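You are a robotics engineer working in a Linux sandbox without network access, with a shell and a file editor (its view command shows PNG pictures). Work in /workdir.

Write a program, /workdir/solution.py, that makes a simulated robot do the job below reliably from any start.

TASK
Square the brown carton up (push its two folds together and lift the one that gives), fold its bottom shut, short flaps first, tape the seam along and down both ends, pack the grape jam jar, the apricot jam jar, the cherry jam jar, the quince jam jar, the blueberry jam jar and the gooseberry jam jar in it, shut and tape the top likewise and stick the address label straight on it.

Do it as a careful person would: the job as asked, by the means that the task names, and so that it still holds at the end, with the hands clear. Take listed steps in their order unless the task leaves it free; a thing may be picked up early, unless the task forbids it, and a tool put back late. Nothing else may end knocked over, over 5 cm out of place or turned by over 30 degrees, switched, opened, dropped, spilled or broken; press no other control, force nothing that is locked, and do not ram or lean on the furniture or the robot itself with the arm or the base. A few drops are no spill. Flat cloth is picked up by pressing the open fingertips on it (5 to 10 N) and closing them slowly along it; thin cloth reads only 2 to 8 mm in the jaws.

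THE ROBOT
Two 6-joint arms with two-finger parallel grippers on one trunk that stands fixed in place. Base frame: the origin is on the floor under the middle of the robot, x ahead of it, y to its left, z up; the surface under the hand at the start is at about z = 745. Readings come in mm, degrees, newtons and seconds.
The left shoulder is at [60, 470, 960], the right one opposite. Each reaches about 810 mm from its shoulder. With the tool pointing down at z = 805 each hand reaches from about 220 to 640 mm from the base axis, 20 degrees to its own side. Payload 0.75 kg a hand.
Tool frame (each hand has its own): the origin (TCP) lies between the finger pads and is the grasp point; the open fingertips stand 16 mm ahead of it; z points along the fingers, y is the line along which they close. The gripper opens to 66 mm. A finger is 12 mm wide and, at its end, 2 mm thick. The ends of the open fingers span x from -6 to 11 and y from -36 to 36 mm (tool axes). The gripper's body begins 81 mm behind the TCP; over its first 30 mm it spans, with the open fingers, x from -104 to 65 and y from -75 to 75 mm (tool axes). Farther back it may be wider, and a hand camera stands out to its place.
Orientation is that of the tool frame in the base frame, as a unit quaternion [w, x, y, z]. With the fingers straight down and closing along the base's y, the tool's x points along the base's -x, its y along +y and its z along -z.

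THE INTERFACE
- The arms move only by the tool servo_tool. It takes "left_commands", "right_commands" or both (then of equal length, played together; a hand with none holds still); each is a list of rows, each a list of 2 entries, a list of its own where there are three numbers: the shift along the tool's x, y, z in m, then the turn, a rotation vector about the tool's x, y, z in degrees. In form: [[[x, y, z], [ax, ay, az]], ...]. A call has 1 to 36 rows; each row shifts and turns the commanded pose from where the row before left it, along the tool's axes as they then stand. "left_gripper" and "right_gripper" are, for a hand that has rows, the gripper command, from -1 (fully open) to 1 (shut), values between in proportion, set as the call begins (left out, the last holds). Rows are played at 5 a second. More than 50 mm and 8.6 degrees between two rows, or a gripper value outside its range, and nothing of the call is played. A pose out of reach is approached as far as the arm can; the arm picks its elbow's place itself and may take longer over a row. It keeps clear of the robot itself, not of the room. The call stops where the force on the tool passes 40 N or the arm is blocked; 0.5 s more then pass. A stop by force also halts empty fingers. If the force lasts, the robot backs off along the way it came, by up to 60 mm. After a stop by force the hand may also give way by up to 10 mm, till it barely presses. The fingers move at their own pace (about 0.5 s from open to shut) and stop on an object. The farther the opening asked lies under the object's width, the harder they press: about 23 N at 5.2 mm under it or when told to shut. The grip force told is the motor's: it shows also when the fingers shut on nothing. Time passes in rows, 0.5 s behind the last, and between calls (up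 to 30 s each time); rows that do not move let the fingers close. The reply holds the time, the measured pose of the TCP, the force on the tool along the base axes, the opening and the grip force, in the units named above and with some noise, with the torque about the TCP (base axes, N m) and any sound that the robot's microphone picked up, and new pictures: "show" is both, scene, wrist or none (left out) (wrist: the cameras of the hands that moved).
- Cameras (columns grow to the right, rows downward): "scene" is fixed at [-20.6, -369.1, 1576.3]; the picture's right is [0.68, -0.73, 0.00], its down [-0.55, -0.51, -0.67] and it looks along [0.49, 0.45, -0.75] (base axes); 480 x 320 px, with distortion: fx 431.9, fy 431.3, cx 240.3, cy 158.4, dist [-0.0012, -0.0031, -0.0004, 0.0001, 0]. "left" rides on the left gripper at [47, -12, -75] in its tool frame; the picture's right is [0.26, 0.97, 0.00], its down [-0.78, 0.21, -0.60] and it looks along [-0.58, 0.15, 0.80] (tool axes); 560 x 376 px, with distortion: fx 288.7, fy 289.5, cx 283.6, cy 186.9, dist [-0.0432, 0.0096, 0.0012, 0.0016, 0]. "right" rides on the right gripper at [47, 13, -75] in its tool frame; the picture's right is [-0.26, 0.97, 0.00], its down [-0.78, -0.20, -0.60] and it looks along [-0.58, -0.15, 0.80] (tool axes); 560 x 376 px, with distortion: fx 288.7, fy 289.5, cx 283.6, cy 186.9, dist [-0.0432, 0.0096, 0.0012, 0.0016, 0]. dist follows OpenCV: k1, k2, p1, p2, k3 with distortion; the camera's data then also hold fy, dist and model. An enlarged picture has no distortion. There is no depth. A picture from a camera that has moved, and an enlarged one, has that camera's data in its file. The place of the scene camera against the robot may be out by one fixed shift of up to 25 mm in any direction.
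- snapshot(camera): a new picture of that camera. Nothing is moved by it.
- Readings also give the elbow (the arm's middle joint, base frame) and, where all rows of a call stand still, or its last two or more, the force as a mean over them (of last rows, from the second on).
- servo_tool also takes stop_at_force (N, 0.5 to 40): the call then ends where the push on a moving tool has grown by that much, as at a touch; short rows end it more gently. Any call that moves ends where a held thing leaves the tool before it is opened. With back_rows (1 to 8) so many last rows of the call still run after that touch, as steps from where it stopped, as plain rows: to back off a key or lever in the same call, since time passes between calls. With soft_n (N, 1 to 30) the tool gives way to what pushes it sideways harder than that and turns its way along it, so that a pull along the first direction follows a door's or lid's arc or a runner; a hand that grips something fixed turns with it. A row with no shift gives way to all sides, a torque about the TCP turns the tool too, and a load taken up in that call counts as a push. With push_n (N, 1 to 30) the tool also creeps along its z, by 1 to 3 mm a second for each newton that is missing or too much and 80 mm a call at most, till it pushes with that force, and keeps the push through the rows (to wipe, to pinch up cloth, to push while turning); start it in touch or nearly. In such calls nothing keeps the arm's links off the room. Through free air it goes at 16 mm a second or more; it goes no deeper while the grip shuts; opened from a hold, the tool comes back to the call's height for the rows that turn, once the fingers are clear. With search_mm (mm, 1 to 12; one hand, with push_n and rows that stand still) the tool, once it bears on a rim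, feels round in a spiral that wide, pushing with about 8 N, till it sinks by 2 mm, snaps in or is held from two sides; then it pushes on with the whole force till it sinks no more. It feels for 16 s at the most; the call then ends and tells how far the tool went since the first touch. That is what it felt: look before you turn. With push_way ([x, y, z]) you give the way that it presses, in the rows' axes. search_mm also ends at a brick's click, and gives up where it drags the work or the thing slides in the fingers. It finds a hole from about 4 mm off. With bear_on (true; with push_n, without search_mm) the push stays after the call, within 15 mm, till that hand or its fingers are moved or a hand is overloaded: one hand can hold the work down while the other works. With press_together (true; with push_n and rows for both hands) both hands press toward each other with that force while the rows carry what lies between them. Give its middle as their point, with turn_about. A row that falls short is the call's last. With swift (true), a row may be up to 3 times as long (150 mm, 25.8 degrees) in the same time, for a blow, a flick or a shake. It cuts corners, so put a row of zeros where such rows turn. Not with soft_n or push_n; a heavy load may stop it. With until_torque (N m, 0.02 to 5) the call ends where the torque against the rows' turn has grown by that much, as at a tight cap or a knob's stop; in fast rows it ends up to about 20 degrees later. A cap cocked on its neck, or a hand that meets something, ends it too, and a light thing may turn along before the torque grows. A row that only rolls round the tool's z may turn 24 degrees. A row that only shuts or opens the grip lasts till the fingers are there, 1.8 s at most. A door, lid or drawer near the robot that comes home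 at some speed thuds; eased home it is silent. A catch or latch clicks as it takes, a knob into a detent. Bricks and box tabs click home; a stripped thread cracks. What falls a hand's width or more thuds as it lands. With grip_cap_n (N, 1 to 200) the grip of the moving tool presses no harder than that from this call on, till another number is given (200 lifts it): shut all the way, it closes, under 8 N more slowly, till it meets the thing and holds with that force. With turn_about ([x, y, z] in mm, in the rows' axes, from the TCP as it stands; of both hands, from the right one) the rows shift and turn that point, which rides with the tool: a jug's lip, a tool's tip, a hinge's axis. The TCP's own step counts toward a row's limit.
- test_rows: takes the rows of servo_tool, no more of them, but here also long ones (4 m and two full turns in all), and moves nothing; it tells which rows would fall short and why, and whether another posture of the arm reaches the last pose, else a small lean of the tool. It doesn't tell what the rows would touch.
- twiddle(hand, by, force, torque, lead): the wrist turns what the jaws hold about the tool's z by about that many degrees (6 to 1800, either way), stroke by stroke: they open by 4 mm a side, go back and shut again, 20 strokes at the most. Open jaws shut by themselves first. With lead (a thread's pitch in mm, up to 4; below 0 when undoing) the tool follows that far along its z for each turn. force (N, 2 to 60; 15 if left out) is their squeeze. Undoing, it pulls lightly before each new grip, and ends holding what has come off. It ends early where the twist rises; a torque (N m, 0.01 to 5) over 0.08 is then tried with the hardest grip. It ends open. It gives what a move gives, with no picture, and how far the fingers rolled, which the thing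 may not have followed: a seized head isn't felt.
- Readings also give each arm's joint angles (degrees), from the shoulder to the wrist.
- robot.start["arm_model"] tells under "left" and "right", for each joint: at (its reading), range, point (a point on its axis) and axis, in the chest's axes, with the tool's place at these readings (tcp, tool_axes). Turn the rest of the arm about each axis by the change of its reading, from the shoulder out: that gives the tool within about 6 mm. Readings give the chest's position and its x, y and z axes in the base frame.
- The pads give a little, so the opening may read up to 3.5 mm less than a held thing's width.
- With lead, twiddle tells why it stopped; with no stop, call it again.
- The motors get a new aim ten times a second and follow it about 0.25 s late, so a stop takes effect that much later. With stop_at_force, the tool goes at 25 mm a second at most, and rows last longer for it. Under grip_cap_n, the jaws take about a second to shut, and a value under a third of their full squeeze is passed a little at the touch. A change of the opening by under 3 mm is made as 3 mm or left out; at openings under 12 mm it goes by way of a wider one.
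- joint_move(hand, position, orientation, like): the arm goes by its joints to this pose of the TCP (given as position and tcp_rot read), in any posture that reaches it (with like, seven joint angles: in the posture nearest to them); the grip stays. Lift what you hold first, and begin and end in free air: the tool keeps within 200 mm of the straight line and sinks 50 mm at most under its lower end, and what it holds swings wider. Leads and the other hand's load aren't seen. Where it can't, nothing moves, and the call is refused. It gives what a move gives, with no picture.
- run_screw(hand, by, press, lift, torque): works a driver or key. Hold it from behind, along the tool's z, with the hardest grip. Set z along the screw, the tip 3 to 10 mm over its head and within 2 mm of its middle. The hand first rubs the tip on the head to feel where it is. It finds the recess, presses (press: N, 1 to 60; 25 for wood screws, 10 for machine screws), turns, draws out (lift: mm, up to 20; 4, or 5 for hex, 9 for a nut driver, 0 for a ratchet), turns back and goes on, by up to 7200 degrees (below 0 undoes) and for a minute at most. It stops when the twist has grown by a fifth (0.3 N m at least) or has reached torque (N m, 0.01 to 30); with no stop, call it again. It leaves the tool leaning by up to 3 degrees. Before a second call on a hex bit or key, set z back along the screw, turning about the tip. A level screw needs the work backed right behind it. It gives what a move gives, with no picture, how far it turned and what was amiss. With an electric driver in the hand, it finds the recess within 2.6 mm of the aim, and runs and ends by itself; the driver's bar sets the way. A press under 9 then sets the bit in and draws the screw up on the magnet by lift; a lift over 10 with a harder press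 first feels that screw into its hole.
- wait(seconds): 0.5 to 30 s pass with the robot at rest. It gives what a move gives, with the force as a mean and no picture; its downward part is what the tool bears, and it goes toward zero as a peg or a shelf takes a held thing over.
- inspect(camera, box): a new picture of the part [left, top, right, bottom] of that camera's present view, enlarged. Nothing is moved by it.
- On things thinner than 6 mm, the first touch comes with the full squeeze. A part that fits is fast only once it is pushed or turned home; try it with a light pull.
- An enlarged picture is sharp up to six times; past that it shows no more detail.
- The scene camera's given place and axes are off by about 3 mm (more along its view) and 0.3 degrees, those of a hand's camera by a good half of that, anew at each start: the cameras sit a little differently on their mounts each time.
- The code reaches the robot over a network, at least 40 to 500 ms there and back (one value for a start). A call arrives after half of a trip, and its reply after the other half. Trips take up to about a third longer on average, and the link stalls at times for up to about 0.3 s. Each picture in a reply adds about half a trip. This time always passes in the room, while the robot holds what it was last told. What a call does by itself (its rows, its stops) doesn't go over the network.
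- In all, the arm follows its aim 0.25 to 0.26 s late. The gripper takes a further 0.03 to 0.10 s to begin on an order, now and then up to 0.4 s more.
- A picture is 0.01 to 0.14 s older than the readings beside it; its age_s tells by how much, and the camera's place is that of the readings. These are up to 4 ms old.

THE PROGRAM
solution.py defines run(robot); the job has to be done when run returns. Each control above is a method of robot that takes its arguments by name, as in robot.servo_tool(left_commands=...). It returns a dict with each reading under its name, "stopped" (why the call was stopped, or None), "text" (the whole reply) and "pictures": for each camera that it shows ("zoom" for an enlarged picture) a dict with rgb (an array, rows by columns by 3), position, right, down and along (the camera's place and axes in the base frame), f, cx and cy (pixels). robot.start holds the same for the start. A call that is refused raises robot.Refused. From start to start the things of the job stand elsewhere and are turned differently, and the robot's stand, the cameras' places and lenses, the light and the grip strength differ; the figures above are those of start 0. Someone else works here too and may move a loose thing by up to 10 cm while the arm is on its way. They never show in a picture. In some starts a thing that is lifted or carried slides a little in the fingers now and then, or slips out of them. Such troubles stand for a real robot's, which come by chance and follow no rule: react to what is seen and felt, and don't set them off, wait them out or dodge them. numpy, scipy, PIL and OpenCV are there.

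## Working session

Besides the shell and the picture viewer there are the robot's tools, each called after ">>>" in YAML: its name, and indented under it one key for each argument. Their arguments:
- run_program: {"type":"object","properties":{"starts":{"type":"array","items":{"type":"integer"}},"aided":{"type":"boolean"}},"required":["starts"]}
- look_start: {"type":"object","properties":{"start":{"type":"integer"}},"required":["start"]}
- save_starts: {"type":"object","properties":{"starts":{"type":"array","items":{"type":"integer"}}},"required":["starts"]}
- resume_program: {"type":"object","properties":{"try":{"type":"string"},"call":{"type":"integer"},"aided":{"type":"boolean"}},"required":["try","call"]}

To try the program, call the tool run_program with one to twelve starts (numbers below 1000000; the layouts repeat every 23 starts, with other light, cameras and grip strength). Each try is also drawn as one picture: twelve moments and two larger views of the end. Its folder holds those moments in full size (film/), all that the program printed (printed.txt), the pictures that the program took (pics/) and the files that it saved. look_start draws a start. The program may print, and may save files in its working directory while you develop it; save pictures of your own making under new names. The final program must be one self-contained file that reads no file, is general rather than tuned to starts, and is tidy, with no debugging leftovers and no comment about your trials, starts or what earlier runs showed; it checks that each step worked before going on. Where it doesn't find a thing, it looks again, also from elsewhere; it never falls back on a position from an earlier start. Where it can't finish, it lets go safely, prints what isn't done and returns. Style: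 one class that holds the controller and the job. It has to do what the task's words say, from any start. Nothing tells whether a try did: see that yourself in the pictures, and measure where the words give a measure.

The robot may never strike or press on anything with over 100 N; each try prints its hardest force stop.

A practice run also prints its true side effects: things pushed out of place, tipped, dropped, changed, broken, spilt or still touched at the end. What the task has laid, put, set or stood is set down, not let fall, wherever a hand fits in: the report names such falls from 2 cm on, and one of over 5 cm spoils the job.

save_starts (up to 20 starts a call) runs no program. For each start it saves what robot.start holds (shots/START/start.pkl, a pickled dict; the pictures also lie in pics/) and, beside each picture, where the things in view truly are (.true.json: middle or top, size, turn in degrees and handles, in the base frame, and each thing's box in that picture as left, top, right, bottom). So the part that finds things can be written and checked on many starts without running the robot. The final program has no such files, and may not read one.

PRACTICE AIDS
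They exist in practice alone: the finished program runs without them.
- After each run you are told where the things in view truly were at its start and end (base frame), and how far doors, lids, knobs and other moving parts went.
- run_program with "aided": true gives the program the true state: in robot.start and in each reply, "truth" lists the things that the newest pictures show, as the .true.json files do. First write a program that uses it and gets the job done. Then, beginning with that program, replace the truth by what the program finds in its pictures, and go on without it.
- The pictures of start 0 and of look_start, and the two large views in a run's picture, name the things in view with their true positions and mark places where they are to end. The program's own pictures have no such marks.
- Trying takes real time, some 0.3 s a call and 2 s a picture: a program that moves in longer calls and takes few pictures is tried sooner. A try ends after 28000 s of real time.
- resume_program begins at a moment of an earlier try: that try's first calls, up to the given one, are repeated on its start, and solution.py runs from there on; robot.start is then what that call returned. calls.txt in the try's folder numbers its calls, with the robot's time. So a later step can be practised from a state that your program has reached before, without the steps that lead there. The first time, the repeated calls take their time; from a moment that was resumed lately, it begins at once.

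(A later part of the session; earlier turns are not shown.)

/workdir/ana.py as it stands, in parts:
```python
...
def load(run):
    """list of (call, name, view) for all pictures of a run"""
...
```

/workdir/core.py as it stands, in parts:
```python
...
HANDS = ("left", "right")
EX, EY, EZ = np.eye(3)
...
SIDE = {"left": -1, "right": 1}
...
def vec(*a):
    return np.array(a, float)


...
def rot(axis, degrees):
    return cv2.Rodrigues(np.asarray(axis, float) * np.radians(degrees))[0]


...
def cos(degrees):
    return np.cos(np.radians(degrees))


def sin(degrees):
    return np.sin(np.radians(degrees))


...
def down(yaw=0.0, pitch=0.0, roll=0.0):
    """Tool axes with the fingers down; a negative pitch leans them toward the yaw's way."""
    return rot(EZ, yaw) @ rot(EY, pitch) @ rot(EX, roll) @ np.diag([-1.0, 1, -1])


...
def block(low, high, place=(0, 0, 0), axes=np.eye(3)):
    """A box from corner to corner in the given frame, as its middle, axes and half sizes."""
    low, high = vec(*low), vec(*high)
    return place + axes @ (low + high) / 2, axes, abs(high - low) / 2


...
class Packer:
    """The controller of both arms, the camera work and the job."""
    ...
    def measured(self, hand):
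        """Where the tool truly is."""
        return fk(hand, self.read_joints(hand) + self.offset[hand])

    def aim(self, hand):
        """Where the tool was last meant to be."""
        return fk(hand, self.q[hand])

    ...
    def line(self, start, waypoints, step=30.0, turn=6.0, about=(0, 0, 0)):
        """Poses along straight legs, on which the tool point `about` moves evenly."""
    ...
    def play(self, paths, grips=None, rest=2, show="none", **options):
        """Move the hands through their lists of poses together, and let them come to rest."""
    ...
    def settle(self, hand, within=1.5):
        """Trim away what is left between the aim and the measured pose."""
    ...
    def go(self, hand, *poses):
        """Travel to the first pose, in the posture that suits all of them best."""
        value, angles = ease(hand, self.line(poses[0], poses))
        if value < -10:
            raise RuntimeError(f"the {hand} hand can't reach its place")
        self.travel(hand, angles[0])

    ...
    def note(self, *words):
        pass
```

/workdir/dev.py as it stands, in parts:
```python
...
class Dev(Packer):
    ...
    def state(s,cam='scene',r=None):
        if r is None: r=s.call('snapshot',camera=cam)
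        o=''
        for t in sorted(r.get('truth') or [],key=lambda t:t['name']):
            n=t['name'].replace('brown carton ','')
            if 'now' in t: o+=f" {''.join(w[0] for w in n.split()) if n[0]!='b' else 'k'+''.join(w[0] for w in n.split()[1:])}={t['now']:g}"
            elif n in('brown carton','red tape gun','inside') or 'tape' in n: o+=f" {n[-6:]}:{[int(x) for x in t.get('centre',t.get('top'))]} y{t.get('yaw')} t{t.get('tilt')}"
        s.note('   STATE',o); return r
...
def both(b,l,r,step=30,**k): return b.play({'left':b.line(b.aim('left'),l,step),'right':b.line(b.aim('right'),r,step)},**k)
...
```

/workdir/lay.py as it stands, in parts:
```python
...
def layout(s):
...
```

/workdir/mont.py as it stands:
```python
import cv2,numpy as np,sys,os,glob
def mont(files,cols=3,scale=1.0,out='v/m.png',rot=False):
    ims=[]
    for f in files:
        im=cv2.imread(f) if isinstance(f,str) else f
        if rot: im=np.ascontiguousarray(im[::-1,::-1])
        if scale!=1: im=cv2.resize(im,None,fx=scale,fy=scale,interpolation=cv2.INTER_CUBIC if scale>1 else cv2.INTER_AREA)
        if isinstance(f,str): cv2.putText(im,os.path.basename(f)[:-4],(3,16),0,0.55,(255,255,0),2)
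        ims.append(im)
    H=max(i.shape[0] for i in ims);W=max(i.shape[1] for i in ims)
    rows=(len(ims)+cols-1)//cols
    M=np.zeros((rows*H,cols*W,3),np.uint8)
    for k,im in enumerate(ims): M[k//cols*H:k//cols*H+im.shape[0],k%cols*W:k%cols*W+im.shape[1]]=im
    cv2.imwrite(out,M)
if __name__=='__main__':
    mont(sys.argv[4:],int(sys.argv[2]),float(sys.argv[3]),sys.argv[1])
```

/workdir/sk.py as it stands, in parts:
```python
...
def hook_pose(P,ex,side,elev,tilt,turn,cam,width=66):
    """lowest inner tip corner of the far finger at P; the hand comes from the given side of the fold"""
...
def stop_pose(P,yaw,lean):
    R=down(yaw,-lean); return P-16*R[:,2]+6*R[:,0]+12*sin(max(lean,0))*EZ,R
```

```bash
cd /workdir && cat dev.py sk.py gun.py e13.py e8.py mk.sh show.sh lay.py ana.py
```

```text
import pickle, traceback, copy, time, os, glob
np.set_printoptions(precision=1,suppress=True,linewidth=250)
class Dev(Packer):
    SKIP=('robot','last','f','LOG','ST','n','picked')
    def __init__(s,robot):
        s.f=open('log.txt','w'); s.LOG=[]; s.ST={}; s.n=0; s.T={}
        super().__init__(robot); s.scene=robot.start['pictures'].get('scene'); s.absorb(robot.start)
        if 'RESUME' in globals():
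            n,S=pickle.load(open('/workdir/runs/'+RESUME[0]+'/st.pkl','rb'))[RESUME[1]]; s.__dict__.update(S); s.n=n
    def absorb(s,r):
        for t in r.get('truth') or []: s.T[t['name'].replace('brown carton ','')]=t
    def mark(s,name):
        s.ST[name]=(s.n,copy.deepcopy({k:v for k,v in s.__dict__.items() if k not in s.SKIP and not callable(v)})); pickle.dump(s.ST,open('st.pkl','wb')); s.note('MARK',name,'call',s.n)
    def note(s,*a): print(*a,file=s.f,flush=True)
    def call(s,tool,**a):
        r=super().call(tool,**a); s.n+=1; s.absorb(r)
        s.LOG.append((s.n,tool,{k:v for k,v in a.items() if 'commands' not in k},r,dict(s.q),dict(s.offset),dict(s.mount))); return r
    def rep(s,tag,hands,r,want):
        o=f"{s.n} {tag} t{s.last['t']:.0f}"
        for h in hands:
            p,R=s.measured(h); o+=f" |{h[0]} {p.round()} e{(p-want[h][0]).round()} r{rotvec(R@want[h][1].T).round()} F{np.array(r[h+'_ft_force']).round()} w{r[h+'_gripper_width']:.0f}"
        if r.get('stopped'): o+=' STOP '+r['stopped'][:130]
        for k in r:
            if k not in('text','truth','pictures','stopped','t','arm_model') and not k.startswith(('left_','right_','chest','left joints','right joints','stopped in')): o+=f' [{k}: {r[k]}]'
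        o=o.replace('. ',' ').replace('.]',']').replace('-0 ','0 ').replace('-0]','0]')
        while '  ' in o: o=o.replace('  ',' ')
        s.note(o.replace('[ ','['))
    def play(s,paths,*a,**k):
        for h,v in paths.items():
            if s.track(h,v,s.q[h]) is None:
                q=s.q[h]
                for i,(p,R) in enumerate(v):
                    q2=ik(h,p,R,q)
                    if q2 is None or margin(q2-s.offset[h])<1.5: s.note('UNREACH',h,i,len(v),p,q,q2); break
                    q=q2
        r=super().play(paths,*a,**k); s.rep('play',paths,r,{h:v[-1] if v else s.aim(h) for h,v in paths.items()}); return r
    def swing(s,h,q):
        r=super().swing(h,q); s.rep('swing',[h],r,{h:fk(h,q)}); 
        if abs(s.read_joints(h)+s.offset[h]-q).max()>5: s.note('   POSTURE',q,s.read_joints(h))
        return r
    def obstacles(s): return s.fixed+s.extra
    def world(s,start):
        import sys; sys.path.insert(0,'/workdir'); import lay; L=lay.layout(start)
        f=lambda k,lo,hi: block(lo,hi,vec(*L[k][0],745),rot(EZ,L[k][1]))
        s.fixed=[PLATFORM,block((0,-900,700),(900,900,745)),f('feeder',(-60,-84,0),(60,59,76)),f('board',(-135,-90,0),(135,90,10)),f('board',(-117,-72,0),(117,72,68)),block((0,-300,0),(20,300,400),vec(640,0,745),rot(EY,20))]; s.extra=[]
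    def carton(s):
        """middle, axes from the truth of the front wall and a flap"""
        r=s.call('snapshot',camera='scene'); s.state(r=r); T={t['name'].replace('brown carton ',''):t for t in r['truth']}
        W={k:vec(*T[n]['centre']) for k,n in(('f','brown carton'),('k','back wall'),('l','left wall'),('r','right wall')) if n in T}
        Z=-vec(*[T[n] for n in('back wall','left wall','right wall') if n in T][0]['axis'])
        if 'f' in W and 'k' in W: M=(W['f']+W['k'])/2; X=np.cross(W['f']-W['k'],Z)
        else: M=(W['l']+W['r'])/2; X=W['r']-W['l']
        return M,frame(Z,x=X)
    def state(s,cam='scene',r=None):
        if r is None: r=s.call('snapshot',camera=cam)
        o=''
        for t in sorted(r.get('truth') or [],key=lambda t:t['name']):
            n=t['name'].replace('brown carton ','')
            if 'now' in t: o+=f" {''.join(w[0] for w in n.split()) if n[0]!='b' else 'k'+''.join(w[0] for w in n.split()[1:])}={t['now']:g}"
            elif n in('brown carton','red tape gun','inside') or 'tape' in n: o+=f" {n[-6:]}:{[int(x) for x in t.get('centre',t.get('top'))]} y{t.get('yaw')} t{t.get('tilt')}"
        s.note('   STATE',o); return r
    def zoom(s,P,half,cam='scene',c=None):
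        c=c or s.scene
        X=np.array([c['right'],c['down'],c['along']])@(np.array(P,float)-c['position']); u=c['cx']+c['f']*X[0]/X[2]; v=c['cy']+c['f']*X[1]/X[2]; w=c['f']*half/X[2]
        h_,w_=c['rgb'].shape[:2]
        r=s.call('inspect',camera=cam,box=[int(max(0,u-1.5*w)),int(max(0,v-w)),int(min(w_,u+1.5*w)),int(min(h_,v+w))]); s.state(r=r); return r
    def cached_cal(s,start):
        for h,v in zip(HANDS,pickle.load(open('/workdir/cal.pkl','rb'))[start]):
            s.offset[h],s.mount[h]=v[:6],v[6:]; s.resync(h)
def run(robot):
    b=Dev(robot)
    try: job(b)
    except Exception: b.note(traceback.format_exc()); print('EXC')
    pickle.dump(b.LOG,open('log.pkl','wb'))
def heading(az,el,x=None,y=None): return frame(rot(EZ,az)@rot(EY,el)@EX,x=x,y=y)
def wzoom(b,hand,P,half):
    """enlarged wrist picture round base point P"""
    p,R=b.measured(hand); pic=b.robot.start['pictures'][hand]
    w,x,y,z=b.robot.start[hand+'_tcp_rot']; R0=Rotation.from_quat([x,y,z,w]).as_matrix(); p0=vec(*b.robot.start[hand+'_position'])
    C=p+R@(R0.T@(vec(*pic['position'])-p0)+b.mount[hand][:3]); A=R@R0.T@np.array([pic['right'],pic['down'],pic['along']]).T
    X=(vec(*P)-C)@A; u=pic['cx']+pic['f']*X[0]/X[2]; v=pic['cy']+pic['f']*X[1]/X[2]; w=pic['f']*half/X[2]
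    return b.call('inspect',camera=hand,box=[int(max(0,u-1.5*w)),int(max(0,v-w)),int(min(560,u+1.5*w)),int(min(376,v+w))])
def tip(d,P,t,x):
    t=np.radians(t); z=d*np.sin(t)-EZ*np.cos(t); R=frame(z,x=x); return P-16*z,R
def both(b,l,r,step=30,**k): return b.play({'left':b.line(b.aim('left'),l,step),'right':b.line(b.aim('right'),r,step)},**k)
def cam_at(hand,P,dist,az,el):
    """tool pose with the camera dist from P, looking along azimuth az, el degrees down; P lies 18 deg above the picture's middle"""
    d=rot(EZ,az)@rot(EY,el)@EX
    R=down(az,-(90-el)+20); return vec(*P)-dist*d-R@vec(47,-12*(1 if hand=='left' else -1),-75),R
def squeeze_pose(M,out,half,up,alpha,cam,over=0):
    R=frame(-(out*cos(alpha)+up*sin(alpha)),x=cam*up)
    return M+out*(half-over)-16*R[:,2]-6*R[:,0]*np.sign(R[:,0]@-out),R
def carry(b,M0,A0,M1,A1,axis,spot,bottom=70,top=70,over=11):
    """axis: index of the squeezed local axis; spot: local contact offset"""
    half=(LONG,SHORT)[axis]; corners=skin(carton_boxes(np.zeros(3),np.eye(3),bottom,top)[0],999)
    v=rotvec(A1@A0.T); n=max(4,int(np.linalg.norm(v)/5),int(np.linalg.norm(M1-M0)/15)); path=[(M0,A0)]
    for t in np.linspace(0,1,n+1):
        A=rot(v,t)@A0; M=M0+(M1-M0)*t; M[2]=745+12-(corners@A.T)[:,2].min(); path.append((M,A))
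    path.append((M1+4*EZ,A1)); path.append((M1-2*EZ,A1))
    b.note('carton room',min(gaps(M+skin(carton_boxes(np.zeros(3),np.eye(3),bottom,top)[0],30)@A.T,b.fixed[:1]+b.fixed[2:]).min() for M,A in path))
    plan={}
    for hand in HANDS:
        o=np.eye(3)[axis]*np.sign((A0+A1)[1,axis])*-SIDE[hand]; best=(-999,)
        for alpha,rho,cam in itertools.product((15,25,35,45,55,65),range(-75,76,15),(1,-1)):
            up=rot(o,rho)@A0.T@EZ
            if (A1@up)[2]<0.2: continue
            f=lambda M,A,ov,up=up,alpha=alpha,cam=cam,o=o:squeeze_pose(M+A@spot,A@o,half,A@up,alpha,cam,ov)
            P=[f(M0,A0,-30)]+[f(M,A,0) for M,A in path[::2]]+[f(M1,A1,0),f(M1,A1,-30)]
            val,Q=ease(hand,P,b.fixed)
            if val>0: val=min(val,*[clearance(hand,q,carton_boxes(M,A,bottom,top),66,60)+15 for q,(M,A) in((Q[1],path[0]),)])
            if val>best[0]: best=(val,Q,f,alpha,rho,cam)
        plan[hand]=best; b.note(hand,best[0],best[3:],best[1][0],best[1][-1])
    b.extra=carton_boxes(M0,A0,bottom,top)
    for hand in HANDS: b.travel(hand,plan[hand][1][0])
    f={h:plan[h][2] for h in HANDS}
    go=lambda L,step,turn=6,**k:b.play({h:b.line(b.aim(h),[f[h](*a) for a in L],step,turn) for h in HANDS},**k)
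    go([(M0,A0,-8)],12,grips={h:66 for h in HANDS}); b.state(r=go([(M0,A0,over)],3,show='scene'))
    k=len(path)//2
    b.state(r=go([(M,A,over) for M,A in path[1:k]],20,show='scene'))
    b.state(r=go([(M,A,over) for M,A in path[k:]],20,show='scene'))
    go([(M1,A1,-5)],3); b.state(r=go([(M1,A1,-35)],10,show='scene'))
    b.extra=carton_boxes(M1,A1,bottom,top)
def hook_pose(P,ex,side,elev,tilt,turn,cam,width=66):
    """lowest inner tip corner of the far finger at P; the hand comes from the given side of the fold"""
    ey=np.cross(EZ,ex)*side
    m=unit(-ex*cos(turn)-ey*sin(turn))*cos(tilt)+EZ*sin(tilt)
    flat=unit(np.cross(EZ,m)); flat*=np.sign(flat@ey); up=np.cross(m,flat); up*=np.sign(up[2])
    back=flat*cos(elev)+up*sin(elev)
    y=m*cos(5)-back*sin(5); z=-(back*cos(5)+m*sin(5))
    R=frame(z,y=cam*y)
    return P-16*z+y*width/2+6*R[:,0]*np.sign(R[2,0]),R
def stop_pose(P,yaw,lean):
    R=down(yaw,-lean); return P-16*R[:,2]+6*R[:,0]+12*sin(max(lean,0))*EZ,R
ROLLER=vec(230,-35,0)
def gun_axes(s,psi):
    X=-np.cos(np.radians(psi))*EZ+np.sin(np.radians(psi))*s; Z=np.cross(EZ,s); return np.c_[X,np.cross(Z,X),Z]
def gstate(b,cam='scene'):
    b.T.pop('red tape gun',0); r=b.call('snapshot',camera=cam); g=b.T.get('red tape gun')
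    if g:
        p,R=b.measured('right'); Rg=R@b.gR.T; o=p-Rg@b.gp
        b.note('   GUN handle err',(vec(*g['handles'][0])-o)@Rg,'centre',(vec(*g['centre'])-o)@Rg,g['yaw'],g['tilt'],[ (k,v) for k,v in g.items() if k not in('name','centre','size','yaw','tilt','foot_top_z','handles','box')],[t for t in r['truth'] if 'tape' in t['name'] and 'gun' not in t['name']])
RESUME=('026_start4','a')
def flat(b):
    b.state(); t=b.T['inside']; yaw=t['yaw']; Rc=rot(EZ,yaw); c=vec(*t['top'])+Rc@vec(70,42,0); c[2]=745
    b.extra=[block((-170,-119,0),(170,119,13),c,Rc)]; return c,yaw,Rc[:,0],Rc[:,1]
def job(b):
    c,yaw,ex,ey=flat(b); b.fixed=b.fixed[:5]
    def edge(c,yaw,side,x,over,dz=0):
        R=rot(EZ,yaw); return squeeze_pose(c+R[:,0]*x+(1+dz)*EZ,side*R[:,1],123,EZ,78,1,over)
    c1=vec(403,45,745); y1=0
    for h,sd in(('left',1),('right',-1)): b.go(h,edge(c,yaw,sd,-70,-12,40),edge(c1,y1,sd,-70,0))
    two=lambda L,step,**k:both(b,[edge(c,y,1,-70,o,dz) for c,y,o,dz in L],[edge(c,y,-1,-70,o,dz) for c,y,o,dz in L],step,**k)
    two([(c,yaw,-10,15)],20,grips={'left':66,'right':66}); two([(c,yaw,-10,0)],5)
    two([(c,yaw,5,0)],3); two([(c1,y1,5,0)],10); two([(c1,y1,-10,0),(c1,y1,-15,60)],8)
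    c,yaw,ex,ey=flat(b); A=c-170*ex; B=c+170*ex; b.note(A,B)
    f=lambda P:hook_pose(P+20*ey,ex,1,45,7,8,1); g=lambda P,lean=-6:stop_pose(P-10*ey,yaw,lean)
    b.go('right',g(A-6*ex+50*EZ)); b.go('left',f(B+9*ex+40*EZ),f(B)); 
    both(b,[f(B+9*ex+12*EZ)],[g(A-6*ex+12*EZ)],grips={'left':66,'right':0})
    both(b,[f(B+9*ex-5*EZ)],[g(A-6*ex-5*EZ)],2)
    dz=b.measured('left')[0][2]-f(B)[0][2]; dr=b.measured('right')[0][2]-g(A)[0][2]; b.note('table at',dz,dr)
    b.move('right',g(A+2*ex+(dr-1)*EZ),step=2); c,yaw,ex,ey=flat(b); A=c-170*ex+(dr-1)*EZ; B=c+170*ex+(7+dz)*EZ
    b.move('left',f(B+7*ex),step=3); b.settle('left',1); b.c,b.dz,b.dr=c,dz,dr; b.mark('b')
    b.state(r=both(b,[f(B-18*ex)],[g(A+14*ex)],2,show='both'))
    def arc(th,over=0): return c+(30+140*cos(th)-over)*ex+(2.5+140*sin(th)+dz)*EZ
    for th,o in ((6,20),(10,22),(15,24),(20,24)):
        b.state(r=both(b,[f(arc(th,o))],[g(A+16*ex)],2,show='both'))
RESUME=('014_start19','a')
def job(b):
    t=b.T['left wall']; Rc=rot(EZ,b.T['inside']['yaw']); ex=Rc[:,0]; c=vec(*t['pivot'])-40*ex; c[2]=745
    A=c-102*ex+1*EZ; B=c+242*ex+8*EZ; W=40
    def pl(P):
        p,R=tip(-ex,P,15,Rc[:,1]); return p-W/2*R[:,1]*np.sign(R[:,1]@ex),R
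    pr=lambda P: tip(ex,P,38,Rc[:,1])
    both(b,[pl(B+12*ex+15*EZ)],[pr(A-12*ex+15*EZ)],grips={'left':W})
    both(b,[pl(B+12*ex),pl(B)],[pr(A-12*ex),pr(A)],4)
    b.state(r=both(b,[pl(B-18*ex+3*EZ)],[pr(A+16*ex)],2))
    def arc(th,over=0,dz=0): return c+(103+140*np.cos(np.radians(th))-over)*ex+(3+140*np.sin(np.radians(th))+dz)*EZ
    b.state(r=both(b,[pl(arc(10,22))],[pr(A+16*ex)],2))
    b.state(r=both(b,[pl(arc(20,20))],[pr(A+14*ex)],4))
    b.state(r=both(b,[pl(arc(30,8))],[pr(A+4*ex)],6))
    b.state(r=both(b,[pl(arc(th,2,-2)) for th in range(35,86,5)],[pr(A+2*ex)],8))
    b.state(r=b.move('left',pl(arc(88,0,-8)),step=3))
    b.move('right',pr(A-30*ex+30*EZ),pr(A-90*ex+150*EZ)); b.state()
    b.mark('b')
    for top in (120,130,140):
        b.state(r=b.move('left',*[pl(arc(th,0,-8)) for th in range(90,top+1,5)],step=15))
        b.state(r=b.move('left',*[pl(arc(th,0,-4)) for th in range(top,top-46,-5)],step=15))
        b.state(r=b.move('left',pl(arc(top-45,-25,25)))); b.zoom(c+[0,0,70],170)
        b.move('left',pl(arc(70,-20,25)),pl(arc(70,-20,0)),pl(arc(88,0,0)),pl(arc(88,0,-8)),step=10)
#!/bin/sh
cd /workdir; (sed '/^def run(robot)/,$d' core.py; cat dev.py "$@") > solution.py; python3 -m py_compile solution.py
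#!/bin/sh
# show.sh [cols] [scale] [glob]
rm -f /workdir/v/a.png; D=$(ls -dt /workdir/runs/* | head -1); echo $D; date +%H:%M; cut -c1-250 $D/log.txt | tail -${N:-60}; python3 /workdir/mont.py /workdir/v/a.png ${1:-3} ${2:-1} $(ls $D/pics/${3:-*zoom}.png | grep -v /000_) 2>/dev/null
import json,glob,numpy as np,cv2
from core import rot,EZ
def rect(c,yaw,a,b): return np.array([c[:2]+rot(EZ,yaw)[:2,:2]@[i*a/2,j*b/2] for i,j in((1,1),(-1,1),(-1,-1),(1,-1))])
def layout(s):
    T={}
    for f in glob.glob(f'/workdir/shots/{s}/pics/*.true.json'):
        for t in json.load(open(f))['things']: T[t['name']]=t
    l=T['address label']; i=T['brown carton inside']
    J=np.array([T[n+' jam jar']['centre'][:2] for n in 'grape apricot cherry quince blueberry gooseberry'.split() if n+' jam jar' in T])
    u=np.linalg.svd(J-J.mean(0))[2][0]; by=np.degrees(np.arctan2(u[1],u[0]))
    Rl=rot(EZ,l['yaw'])[:2,:2]; Ri=rot(EZ,i['yaw'])[:2,:2]
    return dict(J=J,board=(J.mean(0),by),feeder=(np.array(l['centre'][:2])+Rl@[0,26],l['yaw']),label=(np.array(l['centre'][:2]),l['yaw']),flat=(np.array(i['top'][:2])+Ri@[70,42],i['yaw']))
if __name__=='__main__':
    im=np.full((4*290,6*270,3),255,np.uint8)
    for s in range(23):
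        L=layout(s); o=np.array([s%6*270+135,s//6*290+280])
        px=lambda P:(o+np.c_[-np.atleast_2d(P)[:,1],-np.atleast_2d(P)[:,0]+100]*0.25*1.0*np.array([1,1])).astype(np.int32)
        for k,sz,col in(('board',(270,180),(0,150,200)),('feeder',(120,118),(0,0,0)),('flat',(340,240),(0,80,160)),('label',(76,114),(0,0,255))): cv2.polylines(im,[px(rect(*L[k],*sz))],True,col)
        for j in L['J']: cv2.circle(im,tuple(px(j)[0].tolist()),6,(0,150,0))
        cv2.polylines(im,[px(np.array([[160,-520],[160,520]]))],False,(120,120,120)); cv2.polylines(im,[px(np.array([[400,-520],[400,520]]))],False,(220,220,220)); cv2.polylines(im,[px(np.array([[100,0],[700,0]]))],False,(220,220,220)); cv2.putText(im,str(s),tuple((o+[-120,-140]).tolist()),0,0.6,(0,0,0))
    im=np.vstack([im[k*290+120:k*290+285] for k in range(4)])
    cv2.imwrite('v/b.png',im)
import pickle,sys,glob
from core import *
np.set_printoptions(precision=1,suppress=True,linewidth=200)
class R0: pass
def load(run):
    """list of (call, name, view) for all pictures of a run"""
    out=[]
    for n,tool,a,r,q,off,mount in pickle.load(open(glob.glob(f'/workdir/runs/{run}*')[0]+'/log.pkl','rb')):
        if 'left_position' in r: last=r
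        for name,pic in (r.get('pictures') or {}).items():
            hand=a.get('camera') if name=='zoom' else name
            b=Packer.__new__(Packer); b.last=last; b.offset=off; b.mount=mount
            out.append((n,name,b.view(pic,hand if hand in HANDS else None),r))
    return out
def ortho(v,o,ax,ay,xr,yr,s,grid=10):
    x,y=np.meshgrid(np.arange(xr[0],xr[1],1/s),np.arange(yr[1],yr[0],-1/s))
    im=sample(v['rgb'],project(v,o+x[...,None]*ax+y[...,None]*ay))[...,::-1].copy()
    if grid:
        ov=im.copy()
        for gx in range(int(np.ceil(xr[0]/grid))*grid,int(xr[1]),grid):
            u=int((gx-xr[0])*s); cv2.line(ov,(u,0),(u,im.shape[0]),(255,255,0),1)
            if gx%(2*grid)==0: cv2.putText(im,str(gx),(u+1,10),0,0.35,(255,255,255),1)
        for gy in range(int(np.ceil(yr[0]/grid))*grid,int(yr[1]),grid):
            u=int((yr[1]-gy)*s); cv2.line(ov,(0,u),(im.shape[1],u),(255,255,0),1)
            if gy%(2*grid)==0: cv2.putText(im,str(gy),(1,u-1),0,0.35,(255,255,255),1)
        im=cv2.addWeighted(im,0.75,ov,0.25,0)
    return im
```

View /workdir/start0/pics/000_scene.png

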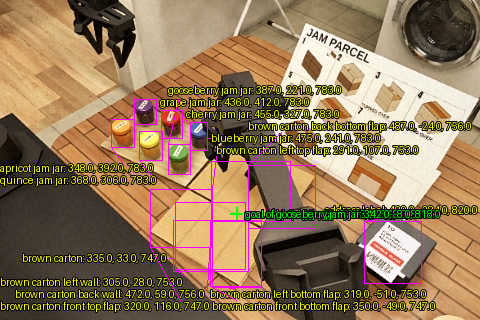

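```bash
cd /workdir && python3 - <<'E'
import json
d=json.load(open('shots/0/pics/000_scene.true.json'))
print([k for k in d])
for t in d['things']: print({k:v for k,v in t.items() if k!='box'})
for k in d:
    if k!='things': print(k,d[k])
E
ls v runs; cat runs/030*/log.txt | cut -c1-220 | tail -30
```

```text
['time_s', 'things']
{'name': 'brown carton', 'centre': [335.0, 33.0, 747.0], 'size': [200.0, 96.0, 4.0], 'yaw': 10.0, 'tilt': 0, 'foot_top_z': [745.0, 748.0]}
{'name': 'grape jam jar', 'centre': [436.0, 412.0, 783.0], 'size': [50.0, 50.0, 57.0], 'yaw': -159.0, 'tilt': 0, 'foot_top_z': [755.0, 812.0]}
{'name': 'brown carton inside', 'top': [342.0, -8.0, 818.0], 'size': [188.0, 128.0], 'yaw': 10.0}
{'name': 'apricot jam jar', 'centre': [348.0, 392.0, 783.0], 'size': [50.0, 50.0, 57.0], 'yaw': 179.0, 'tilt': 0, 'foot_top_z': [755.0, 812.0]}
{'name': 'cherry jam jar', 'centre': [455.0, 327.0, 783.0], 'size': [50.0, 50.0, 57.0], 'yaw': -147.0, 'tilt': 0, 'foot_top_z': [755.0, 812.0]}
{'name': 'quince jam jar', 'centre': [368.0, 306.0, 783.0], 'size': [50.0, 50.0, 57.0], 'yaw': -172.0, 'tilt': 0, 'foot_top_z': [755.0, 812.0]}
{'name': 'blueberry jam jar', 'centre': [475.0, 241.0, 783.0], 'size': [50.0, 50.0, 57.0], 'yaw': -167.0, 'tilt': 0, 'foot_top_z': [755.0, 812.0]}
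{'name': 'gooseberry jam jar', 'centre': [387.0, 221.0, 783.0], 'size': [50.0, 50.0, 57.0], 'yaw': -155.0, 'tilt': 0, 'foot_top_z': [755.0, 812.0]}
{'name': 'address label', 'centre': [489.0, -284.0, 820.0], 'size': [76.0, 114.0, 0.0], 'yaw': -91.0, 'tilt': 0, 'foot_top_z': [819.0, 821.0]}
{'name': 'brown carton left bottom flap', 'centre': [319.0, -51.0, 753.0], 'handles': [[346.0, -73.0, 754.0]], 'moves': 'turns', 'axis': [0.98, 0.18, 0.03], 'pivot': [313.0, -15.0, 753.0], 'now': 0.0, 'shut_open': [90.0, 0.0]}
{'name': 'brown carton left wall', 'centre': [305.0, 28.0, 753.0], 'moves': 'turns', 'axis': [0.18, -0.98, 0.0], 'pivot': [374.0, 41.0, 754.0], 'now': 2.0, 'shut_open': [90.0, 0.0]}
{'name': 'brown carton front bottom flap', 'centre': [350.0, -49.0, 747.0], 'handles': [[323.0, -82.0, 747.0]], 'moves': 'turns', 'axis': [-0.98, -0.18, 0.0], 'pivot': [343.0, -14.0, 747.0], 'now': 0.0, 'shut_open': [90.0, 0.0]}
{'name': 'brown carton left top flap', 'centre': [291.0, 107.0, 753.0], 'handles': [[286.0, 133.0, 753.0]], 'moves': 'turns', 'axis': [-0.98, -0.18, -0.03], 'pivot': [297.0, 72.0, 753.0], 'now': 0.0, 'shut_open': [90.0, 0.0]}
{'name': 'brown carton back bottom flap', 'centre': [487.0, -24.0, 756.0], 'handles': [[524.0, -45.0, 756.0]], 'moves': 'turns', 'axis': [0.98, 0.18, 0.0], 'pivot': [481.0, 11.0, 756.0], 'now': 0.0, 'shut_open': [90.0, 0.0]}
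{'name': 'brown carton back wall', 'centre': [472.0, 59.0, 756.0], 'moves': 'turns', 'axis': [0.18, -0.98, 0.0], 'pivot': [571.0, 76.0, 754.0], 'now': 178.0, 'shut_open': [90.0, 0.0]}
{'name': 'brown carton front top flap', 'centre': [320.0, 116.0, 747.0], 'handles': [[315.0, 143.0, 747.0]], 'moves': 'turns', 'axis': [0.98, 0.18, 0.0], 'pivot': [326.0, 81.0, 747.0], 'now': 0.0, 'shut_open': [90.0, 0.0]}
time_s 0.0
runs:
003_start7
004_start1
005_start1
006_start9
007_start13
007_start4
008_start13
008_start19
008_start4
009_start19
010_start19
011_start19
012_start19
013_start19
014_start19
015_start19
016_start19
017_start19
018_start19
019_start19
020_start19
021_start19
022_start19
023_start19
024_start19
025_start4
026_start4
027_start4
028_start13
029_start13
030_start4

v:
a.png
b.png
m0.png
m1.png
16 swing t26 |l [321 179 806] e[4 -2 6] r[0 -1 0] F[0 0 4] w66
17 swing t28 |r [317 -106 796] e[0 1 -4] r[-1 0 1] F[5 9 -5] w0
18 play t30 |l [316 178 775] e[-1 -1 0] r[0 0 0] F[2 -3 -3] w66 |r [318 -104 776] e[1 1 0] r[0 0 0] F[0 1 0] w66
19 play t32 |l [316 179 760] e[-1 0 0] r[0 0 0] F[1 -1 0] w66 |r [318 -104 761] e[1 2 1] r[0 0 0] F[1 0 1] w66
20 play t34 |l [317 167 759] e[0 3 -1] r[0 0 0] F[-2 4 -2] w66 |r [318 -93 760] e[1 -3 0] r[0 0 0] F[-3 -4 0] w66
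21 play t36 |l [333 175 760] e[0 3 0] r[0 0 0] F[-3 4 -1] w66 |r [335 -86 759] e[2 -3 -1] r[0 0 0] F[-3 -5 0] w66
22 play t40 |l [333 193 820] e[0 1 0] r[0 0 0] F[-1 1 -1] w66 |r [332 -101 819] e[-1 1 -2] r[0 0 0] F[1 1 -2] w66
   STATE  carton:[333, 47, 747] y1.0 t0 kbf=0 fbf=-0 ftf=0.1 inside:[334, 5, 819] y1.0 tNone lbf=0.1 ltf=0.1 lw=2
[233.3  45.2 745. ] [573.2  51.2 745. ]
24 swing t42 |r [224 35 817] e[1 0 5] r[0 0 -1] F[-4 -12 2] w66
25 swing t45 |l [548 72 878] e[-1 0 5] r[0 0 0] F[-12 6 1] w66
26 swing t46 |l [551 68 814] e[2 -3 11] r[0 -1 0] F[2 -1 3] w66
27 play t48 |l [549 69 778] e[-1 -2 4] r[0 0 0] F[0 0 1] w66 |r [224 34 775] e[1 -1 2] r[0 0 0] F[-1 -4 1] w0
28 play t51 |l [549 69 761] e[0 -2 3] r[0 0 0] F[-2 2 1] w66 |r [223 35 757] e[0 -1 1] r[0 0 0] F[-2 -9 1] w0
table at -1.500451582503615 -4.197117726957799
29 play t54 |r [232 35 758] e[1 -1 2] r[0 0 0] F[-3 -8 0] w0
   STATE  carton:[334, 47, 750] y1.0 t2 kbf=0 ktf=0 kw=178 inside:[336, 5, 822] y1.0 tNone lbf=0.1 ltf=0.1 lw=2 rtf=0
31 play t57 |l [547 71 763] e[-3 0 -5] r[0 0 0] F[4 -2 -4] w66
32 play t58 |l [549 71 769] e[0 0 1] r[0 0 0] F[1 -3 -2] w66
MARK b call 32
33 play t63 |l [526 71 770] e[2 0 2] r[0 0 0] F[1 -1 -2] w66 |r [243 37 759] e[-2 1 3] r[0 0 0] F[-3 -6 0] w0
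   STATE  carton:[341, 48, 747] y0.0 t0 kbf=0 ktf=0 kw=178 fbf=0 inside:[341, 6, 818] y0.0 tNone lbf=0.1 ltf=0.1 lw=2
34 play t66 |l [522 70 778] e[0 0 0] r[0 0 0] F[0 0 -2] w66 |r [246 38 759] e[-2 2 2] r[0 0 0] F[-2 -3 1] w0
   STATE  carton:[343, 48, 747] y0.0 t0 kbf=0 ktf=0 kw=178 fbf=0 inside:[343, 6, 818] y0.0 tNone lbf=0.1 ltf=0.1 lw=2
35 play t69 |l [519 70 788] e[1 -1 0] r[0 0 0] F[-1 1 -2] w66 |r [246 38 759] e[-2 2 2] r[0 0 0] F[-2 -3 0] w0
   STATE  carton:[343, 48, 747] y0.0 t0 kbf=0 ktf=0 kw=178 fbf=0 inside:[344, 6, 818] y0.0 tNone lbf=0.1 ltf=0.1 lw=2
36 play t73 |l [514 71 801] e[1 0 1] r[0 0 0] F[-2 1 -1] w66 |r [245 37 759] e[-2 2 3] r[0 0 0] F[-4 -9 1] w0
   STATE  carton:[343, 48, 747] y0.0 t0 kbf=0 ktf=0 kw=178 fbf=0 inside:[344, 6, 818] y0.0 tNone lbf=0.1 ltf=0.1 lw=2
37 play t76 |l [510 70 813] e[1 -1 1] r[0 0 0] F[-3 0 -2] w66 |r [247 37 759] e[-1 2 3] r[0 0 0] F[-3 -6 0] w0
   STATE  carton:[343, 48, 747] y0.0 t0 kbf=0 ktf=0 kw=178 fbf=0 inside:[344, 6, 818] y0.0 tNone lbf=0.1 ltf=0.1 lw=2
```

```bash
cd /workdir && ls runs/*/pics/*zoom.png | head -60; ls pics | head; cat e1.py | head -30
```

```text
runs/004_start1/pics/003_zoom.png
runs/004_start1/pics/004_zoom.png
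runs/004_start1/pics/005_zoom.png
runs/004_start1/pics/006_zoom.png
runs/004_start1/pics/016_zoom.png
runs/004_start1/pics/017_zoom.png
runs/006_start9/pics/014_zoom.png
runs/006_start9/pics/020_zoom.png
runs/006_start9/pics/025_zoom.png
runs/006_start9/pics/032_zoom.png
runs/006_start9/pics/035_zoom.png
runs/009_start19/pics/012_zoom.png
runs/009_start19/pics/014_zoom.png
runs/009_start19/pics/017_zoom.png
runs/009_start19/pics/019_zoom.png
runs/009_start19/pics/022_zoom.png
runs/009_start19/pics/024_zoom.png
runs/009_start19/pics/027_zoom.png
runs/009_start19/pics/029_zoom.png
runs/009_start19/pics/032_zoom.png
runs/010_start19/pics/010_zoom.png
runs/010_start19/pics/021_zoom.png
runs/010_start19/pics/027_zoom.png
runs/011_start19/pics/006_zoom.png
runs/011_start19/pics/007_zoom.png
runs/012_start19/pics/011_zoom.png
runs/012_start19/pics/019_zoom.png
runs/012_start19/pics/025_zoom.png
runs/013_start19/pics/026_zoom.png
runs/014_start19/pics/027_zoom.png
runs/015_start19/pics/027_zoom.png
runs/015_start19/pics/033_zoom.png
runs/016_start19/pics/004_zoom.png
runs/016_start19/pics/007_zoom.png
runs/016_start19/pics/009_zoom.png
runs/016_start19/pics/012_zoom.png
runs/016_start19/pics/014_zoom.png
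runs/016_start19/pics/017_zoom.png
runs/017_start19/pics/024_zoom.png
runs/017_start19/pics/027_zoom.png
runs/017_start19/pics/030_zoom.png
runs/017_start19/pics/034_zoom.png
runs/017_start19/pics/037_zoom.png
runs/017_start19/pics/041_zoom.png
runs/018_start19/pics/049_zoom.png
runs/018_start19/pics/052_zoom.png
runs/018_start19/pics/056_zoom.png
runs/018_start19/pics/059_zoom.png
runs/018_start19/pics/063_zoom.png
runs/018_start19/pics/067_zoom.png
runs/019_start19/pics/077_zoom.png
runs/019_start19/pics/083_zoom.png
runs/019_start19/pics/088_zoom.png
runs/019_start19/pics/093_zoom.png
runs/019_start19/pics/098_zoom.png
runs/019_start19/pics/103_zoom.png
runs/021_start19/pics/006_zoom.png
runs/021_start19/pics/010_zoom.png
runs/021_start19/pics/014_zoom.png
runs/022_start19/pics/031_zoom.png
def job(b):
    b.cached_cal(19)
    c=vec(398,-53,745); Rc=rot(EZ,89); ex=Rc[:,0]
    A=c-102*ex+1*EZ; B=c+242*ex+1*EZ
    def tip(d,P,t=0):
        t=np.radians(t); z=d*np.sin(t)-EZ*np.cos(t); R=frame(z,x=-d); return P-16*z+6*R[:,0],R
    pl=lambda P,t=0: tip(-ex,P,t)
    pr=lambda P,t=0: tip(ex,P,t)
    p,R=pl(B+12*ex+100*EZ); b.swing('left',p,R); p,R=pr(A-12*ex+100*EZ); b.swing('right',p,R)
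    b.move('left',pl(B+12*ex+15*EZ),grip=0); b.move('right',pr(A-12*ex+15*EZ),grip=0)
    b.move('left',pl(B+12*ex),step=5); b.move('right',pr(A-12*ex),step=5)
    b.play({'left':b.line(b.aim('left'),[pl(B)],4),'right':b.line(b.aim('right'),[pr(A)],4)},show='wrist')
    b.zoom(c+70*ex+[0,0,50],170)
    b.mark('a')
    for d in (5,10,15,20,25,30,35):
        r=b.play({'left':b.line(b.aim('left'),[pl(B-d*ex)],2),'right':b.line(b.aim('right'),[pr(A+d*ex)],2)})
        b.state(r=r)
        if r['stopped']: break
    b.zoom(c+70*ex+[0,0,50],170)
    for i in range(4): b.state(r=b.shift('left',8*EZ,step=2))
    b.zoom(c+70*ex+[0,0,50],170)
    b.call('snapshot',camera='left')
```

```bash
cd /workdir && python3 mont.py v/a.png 2 1 runs/004_start1/pics/003_zoom.png runs/004_start1/pics/004_zoom.png runs/004_start1/pics/005_zoom.png runs/004_start1/pics/006_zoom.png; python3 -c "
from PIL import Image; print(Image.open('/workdir/v/a.png').size)"
```

```text
(1120, 750)
```

View /workdir/v/a.png

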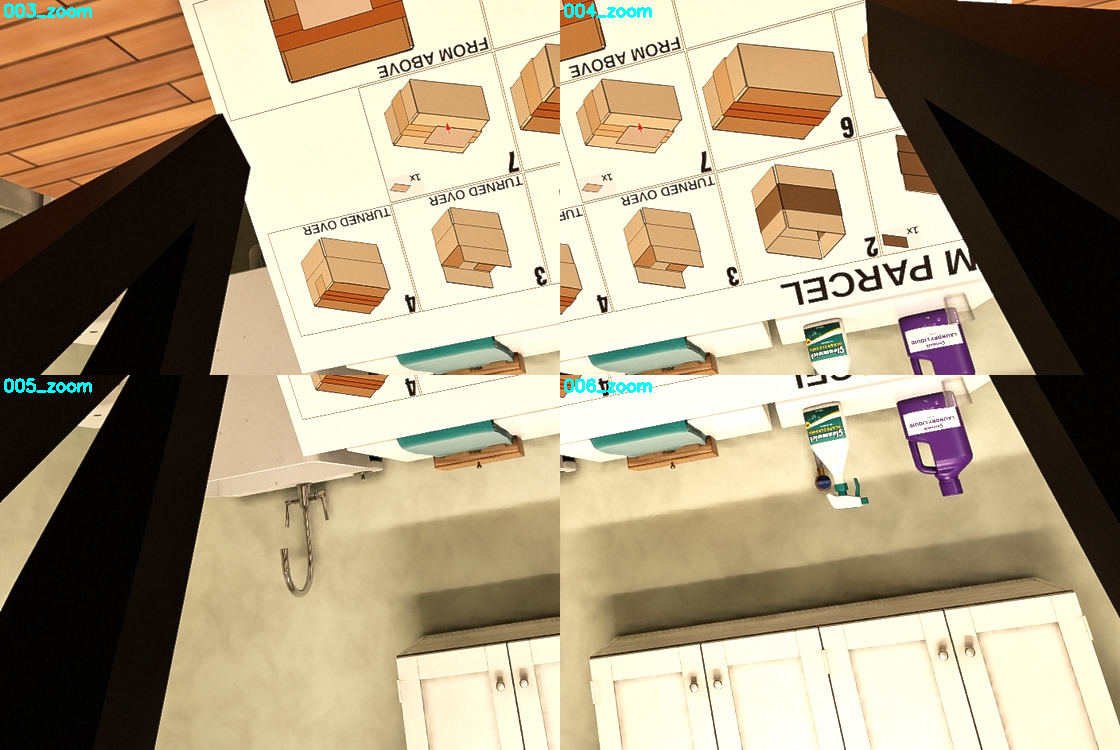

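```bash
cd /workdir && python3 -c "
import lay,numpy as np
np.set_printoptions(precision=0,suppress=True)
print(lay.layout(4))" && cat > e14.py <<'E'
RESUME=('026_start4','a')
def job(b):
    b.extra=[]
    spot={'left':vec(300,215,745),'right':vec(300,-190,745)}
    for name,pitch,roll,w in (('vert',0,0,66),('vert shut',0,0,0),('p-25',-25,0,66),('p-45',-45,0,66),('p25',25,0,66),('p38',38,0,66),('r25 shut',0,25,0),('r45 shut',0,45,0),('r15 open',0,15,66)):
        R={h:down(SIDE[h]*(90 if not roll else 0)+(0 if pitch<=0 else -SIDE[h]*180),pitch,-SIDE[h]*roll*-1) for h in HANDS}
        low={h:max(-(np.array([[x,y,16] for x in(-6,6) for y in(-w/2-2,w/2+2)])@R[h].T)[:,2]) for h in HANDS}
        P=lambda h,dz:(spot[h]+(low[h]+dz)*EZ,R[h])
        try:
            for h in HANDS: b.go(h,P(h,60),P(h,0))
        except Exception as e: b.note(name,e); continue
        both(b,[P('left',12)],[P('right',12)],grips={h:w for h in HANDS})
        o=[]
        for dz in (4,0,-4,-8,-12,-16):
            Packer.play(b,{h:b.line(b.aim(h),[P(h,dz)],2) for h in HANDS})
            o.append([(b.measured(h)[0][2]-low[h]-745,b.last[h+'_ft_force'][2]) for h in HANDS])
        o=np.array(o); b.note('##',name,'L',o[:,0,0],o[:,0,1].round(),'R',o[:,1,0],o[:,1,1].round())
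        both(b,[P('left',60)],[P('right',60)])
E
./mk.sh sk.py e14.py
```

```text
{'J': array([[544., 383.],
       [503., 463.],
       [467., 342.],
       [425., 422.],
       [389., 301.],
       [347., 381.]]), 'board': (array([446., 382.]), np.float64(-152.00584479085367)), 'feeder': (array([ 469., -175.]), -87.0), 'label': (array([ 443., -176.]), -87.0), 'flat': (array([387.,  37.]), 0.0)}
```

>>> resume_program:
  try: "026_start4"
  call: 14
  aided: true

```text
start 4: the program ran to its end; ended at 225 s after 97 calls; force stops 11, the hardest at 48 N; side effects: none; picture: runs/031_start4/film.png
truly, at the start (base frame, mm): grape jam jar middle [544.0, 383.0, 783.0], turned 126.0 degrees; brown carton inside top [317.0, -5.0, 818.0], turned 0.0 degrees; apricot jam jar middle [503.0, 463.0, 783.0], turned 104.0 degrees; cherry jam jar middle [467.0, 342.0, 783.0], turned 138.0 degrees; quince jam jar middle [425.0, 422.0, 783.0], turned 113.0 degrees; blueberry jam jar middle [389.0, 301.0, 783.0], turned 118.0 degrees; gooseberry jam jar middle [347.0, 381.0, 783.0], turned 130.0 degrees; address label middle [443.0, -176.0, 820.0], turned -87.0 degrees; brown carton left wall middle [286.0, 37.0, 753.0], turned to 2.0 degrees (shut 90.0, open 0.0); brown carton left bottom flap middle [287.0, -43.0, 753.0], turned to 0.0 degrees (shut 90.0, open 0.0); brown carton left top flap middle [286.0, 116.0, 753.0], turned to 0.0 degrees (shut 90.0, open 0.0); brown carton front bottom flap middle [317.0, -47.0, 747.0], turned to 0.0 degrees (shut 90.0, open 0.0); brown carton front top flap middle [316.0, 121.0, 747.0], turned to 0.0 degrees (shut 90.0, open 0.0); brown carton back wall middle [456.0, 38.0, 756.0], turned to 178.0 degrees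 (shut 90.0, open 0.0); brown carton back bottom flap middle [457.0, -46.0, 756.0], turned to 0.0 degrees (shut 90.0, open 0.0); brown carton back top flap middle [456.0, 121.0, 756.0], turned to 0.0 degrees (shut 90.0, open 0.0)
truly, at the end (base frame, mm): brown carton middle [317.0, 37.0, 747.0], turned 0.0 degrees; grape jam jar middle [545.0, 383.0, 783.0], turned 126.0 degrees; brown carton inside top [317.0, -5.0, 818.0], turned 0.0 degrees; apricot jam jar middle [503.0, 463.0, 783.0], turned 104.0 degrees; cherry jam jar middle [467.0, 342.0, 783.0], turned 138.0 degrees; quince jam jar middle [425.0, 422.0, 783.0], turned 113.0 degrees; blueberry jam jar middle [390.0, 301.0, 783.0], turned 117.0 degrees; gooseberry jam jar middle [347.0, 381.0, 783.0], turned 130.0 degrees; address label middle [443.0, -176.0, 820.0], turned -87.0 degrees; brown carton left top flap middle [286.0, 116.0, 753.0], turned to 0.0 degrees (shut 90.0, open 0.0); brown carton front top flap middle [316.0, 121.0, 747.0], turned to 0.0 degrees (shut 90.0, open 0.0); brown carton front bottom flap middle [317.0, -47.0, 747.0], turned to 0.0 degrees (shut 90.0, open 0.0); brown carton left bottom flap middle [287.0, -43.0, 753.0], turned to 0.0 degrees (shut 90.0, open 0.0); label feeder middle [469.0, -175.0, 782.0], turned -87.0 degrees; brown carton left wall middle [286.0, 37.0, 753.0], turned to 2.0 degrees (shut 90.0, open 0.0); brown carton back top flap middle [456.0, 121.0, 756.0], turned to 0.0 degrees (shut 90.0, open 0.0)
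truly, parts that move: brown carton left wall turns from 90 (shut) to 0 (open) degrees: 2 at the start, 2 to 2 on the way, 2 at the end; brown carton left bottom flap turns from 90 (shut) to 0 (open) degrees: 0 at the start, 0 to 0 on the way, 0 at the end; brown carton left top flap turns from 90 (shut) to 0 (open) degrees: 0 at the start, 0 to 0 on the way, 0 at the end; brown carton front bottom flap turns from 90 (shut) to 0 (open) degrees: 0 at the start, 0 to 0 on the way, 0 at the end; brown carton front top flap turns from 90 (shut) to 0 (open) degrees: 0 at the start, 0 to 0 on the way, 0 at the end; brown carton back wall turns from 90 (shut) to 0 (open) degrees: 178 at the start, 178 to 178 on the way, 178 at the end; brown carton back bottom flap turns from 90 (shut) to 0 (open) degrees: 0 at the start, 0 to 0 on the way, 0 at the end; brown carton back top flap turns from 90 (shut) to 0 (open) degrees: 0 at the start, 0 to 0 on the way, 0 at the end
```

```bash
cd /workdir && D=$(ls -dt runs/* | head -1); grep -v -e play -e swing $D/log.txt | cut -c1-220
```

```text
## vert L [ 4.1 -0.2 -3.2 -3.2 -3.2 -3.2] [-1. -2.  0. 14. 24.  3.] R [ 3.9 -0.6 -3.2 -3.5 -3.9 -3.9] [-1. -1. -1.  5. 16.  4.]
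## vert shut L [ 3.2 -1.1 -2.9 -3.5 -3.5 -2.9] [-1. -1.  1. 10. 24. -1.] R [ 3.9 -1.9 -3.8 -3.8 -3.8 -3.8] [-1. -3. -1.  3. 16.  2.]
## p-25 L [ 3.8 -0.3 -1.1 -1.6 -1.6 -1.2] [-2. -1. 10. 15.  6.  6.] R [ 3.6 -0.7 -1.5 -2.  -2.5 -2.1] [-1. -1.  2. 15.  4.  4.]
## p-45 L [ 3.4 -0.5 -1.  -0.8 -0.3 -0.3] [-2. -2. 10. 20.  2. -0.] R [ 3.9 -1.2 -1.9 -1.7 -1.3 -1.2] [-3. -1.  5. 16.  1.  1.]
## p25 L [ 2.2 -2.4 -4.3 -4.2 -4.5 -4.3] [-2. -4.  0. 10. 21.  3.] R [ 3.1 -0.3 -5.2 -5.  -5.3 -5.6] [-0. -1. -1.  8. 17.  5.]
## p38 L [ 3.3 -1.8 -4.7 -5.1 -5.2 -5. ] [-2. -2. -2.  8. 23.  3.] R [ 3.6 -0.9 -5.4 -5.9 -6.1 -5.7] [ 0. -1. -3.  5. 21.  1.]
## r25 shut L [ 2.8 -0.2 -3.  -3.3 -3.4 -3.6] [-2.  0.  1. 12. 24.  5.] R [ 3.8  0.6 -2.5 -4.8 -4.9 -2.1] [ 2. -0.  2. 10. 18.  1.]
## r45 shut L [ 3.4 -0.2 -3.1 -3.7 -3.7 -0.7] [-2. -2.  1. 12. 19.  3.] R [ 3.6 -0.3 -4.2 -4.6 -4.8 -4.5] [-1. -1. -1.  8. 17.  3.]
## r15 open L [ 2.1 -0.3 -2.8 -2.6 -2.8 -2.7] [-2. -3.  1. 15. 28.  5.] R [ 3.   0.5 -3.8 -3.9 -4.2 -3.9] [-1. -2. -0. 12. 20.  5.]
```

```bash
cd /workdir
python3 - <<'E'
import re
s=open('sk.py').read()
s=s.replace("return M+out*(half-over)-16*R[:,2]-6*R[:,0]*np.sign(R[:,0]@-out),R","return M+out*(half-over)-16*R[:,2]-(3+6*np.sign(R[:,0]@-out))*R[:,0],R")
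s=s.replace("return P-16*z+y*width/2+6*R[:,0]*np.sign(R[2,0]),R","return P-16*z+y*width/2+(6*np.sign(R[2,0])-3)*R[:,0],R")
s=s.replace("return P-16*R[:,2]+6*R[:,0]+12*sin(max(lean,0))*EZ,R","return P-16*R[:,2]+3*R[:,0]+12*sin(max(lean,0))*EZ,R")
open('sk.py','w').write(s)
E
cat > e15.py <<'E'
RESUME=('030_start4','b')
def flat(b):
    b.state(); t=b.T['inside']; yaw=t['yaw']; Rc=rot(EZ,yaw); c=vec(*t['top'])+Rc@vec(70,42,0); c[2]=745
    b.extra=[block((-170,-119,0),(170,119,13),c,Rc)]; return c,yaw,Rc[:,0],Rc[:,1]
def job(b):
    c,yaw,ex,ey=flat(b); dz,dr=-3.2,-3.7; c=c-2*ex
    f=lambda P:hook_pose(P+20*ey,ex,1,45,7,8,1); g=lambda P,lean=-6:stop_pose(P-10*ey,yaw,lean)
    A=c-170*ex+(dr+1)*EZ; B=c+170*ex+(4+dz)*EZ
    both(b,[f(B+10*ex)],[g(A-5*ex)],3); b.settle('left',1); b.state()
    b.state(r=both(b,[f(B-18*ex)],[g(A+16*ex)],2,show='both'))
    def arc(th,over=0): return c+(30+140*cos(th)-over)*ex+(0.5+140*sin(th)+dz)*EZ
    for th,o in ((6,20),(10,22),(15,24),(20,24),(30,15)):
        b.state(r=both(b,[f(arc(th,o))],[g(A+16*ex)],2,show='both'))
E
./mk.sh sk.py e15.py
```

```text
(no output)
```

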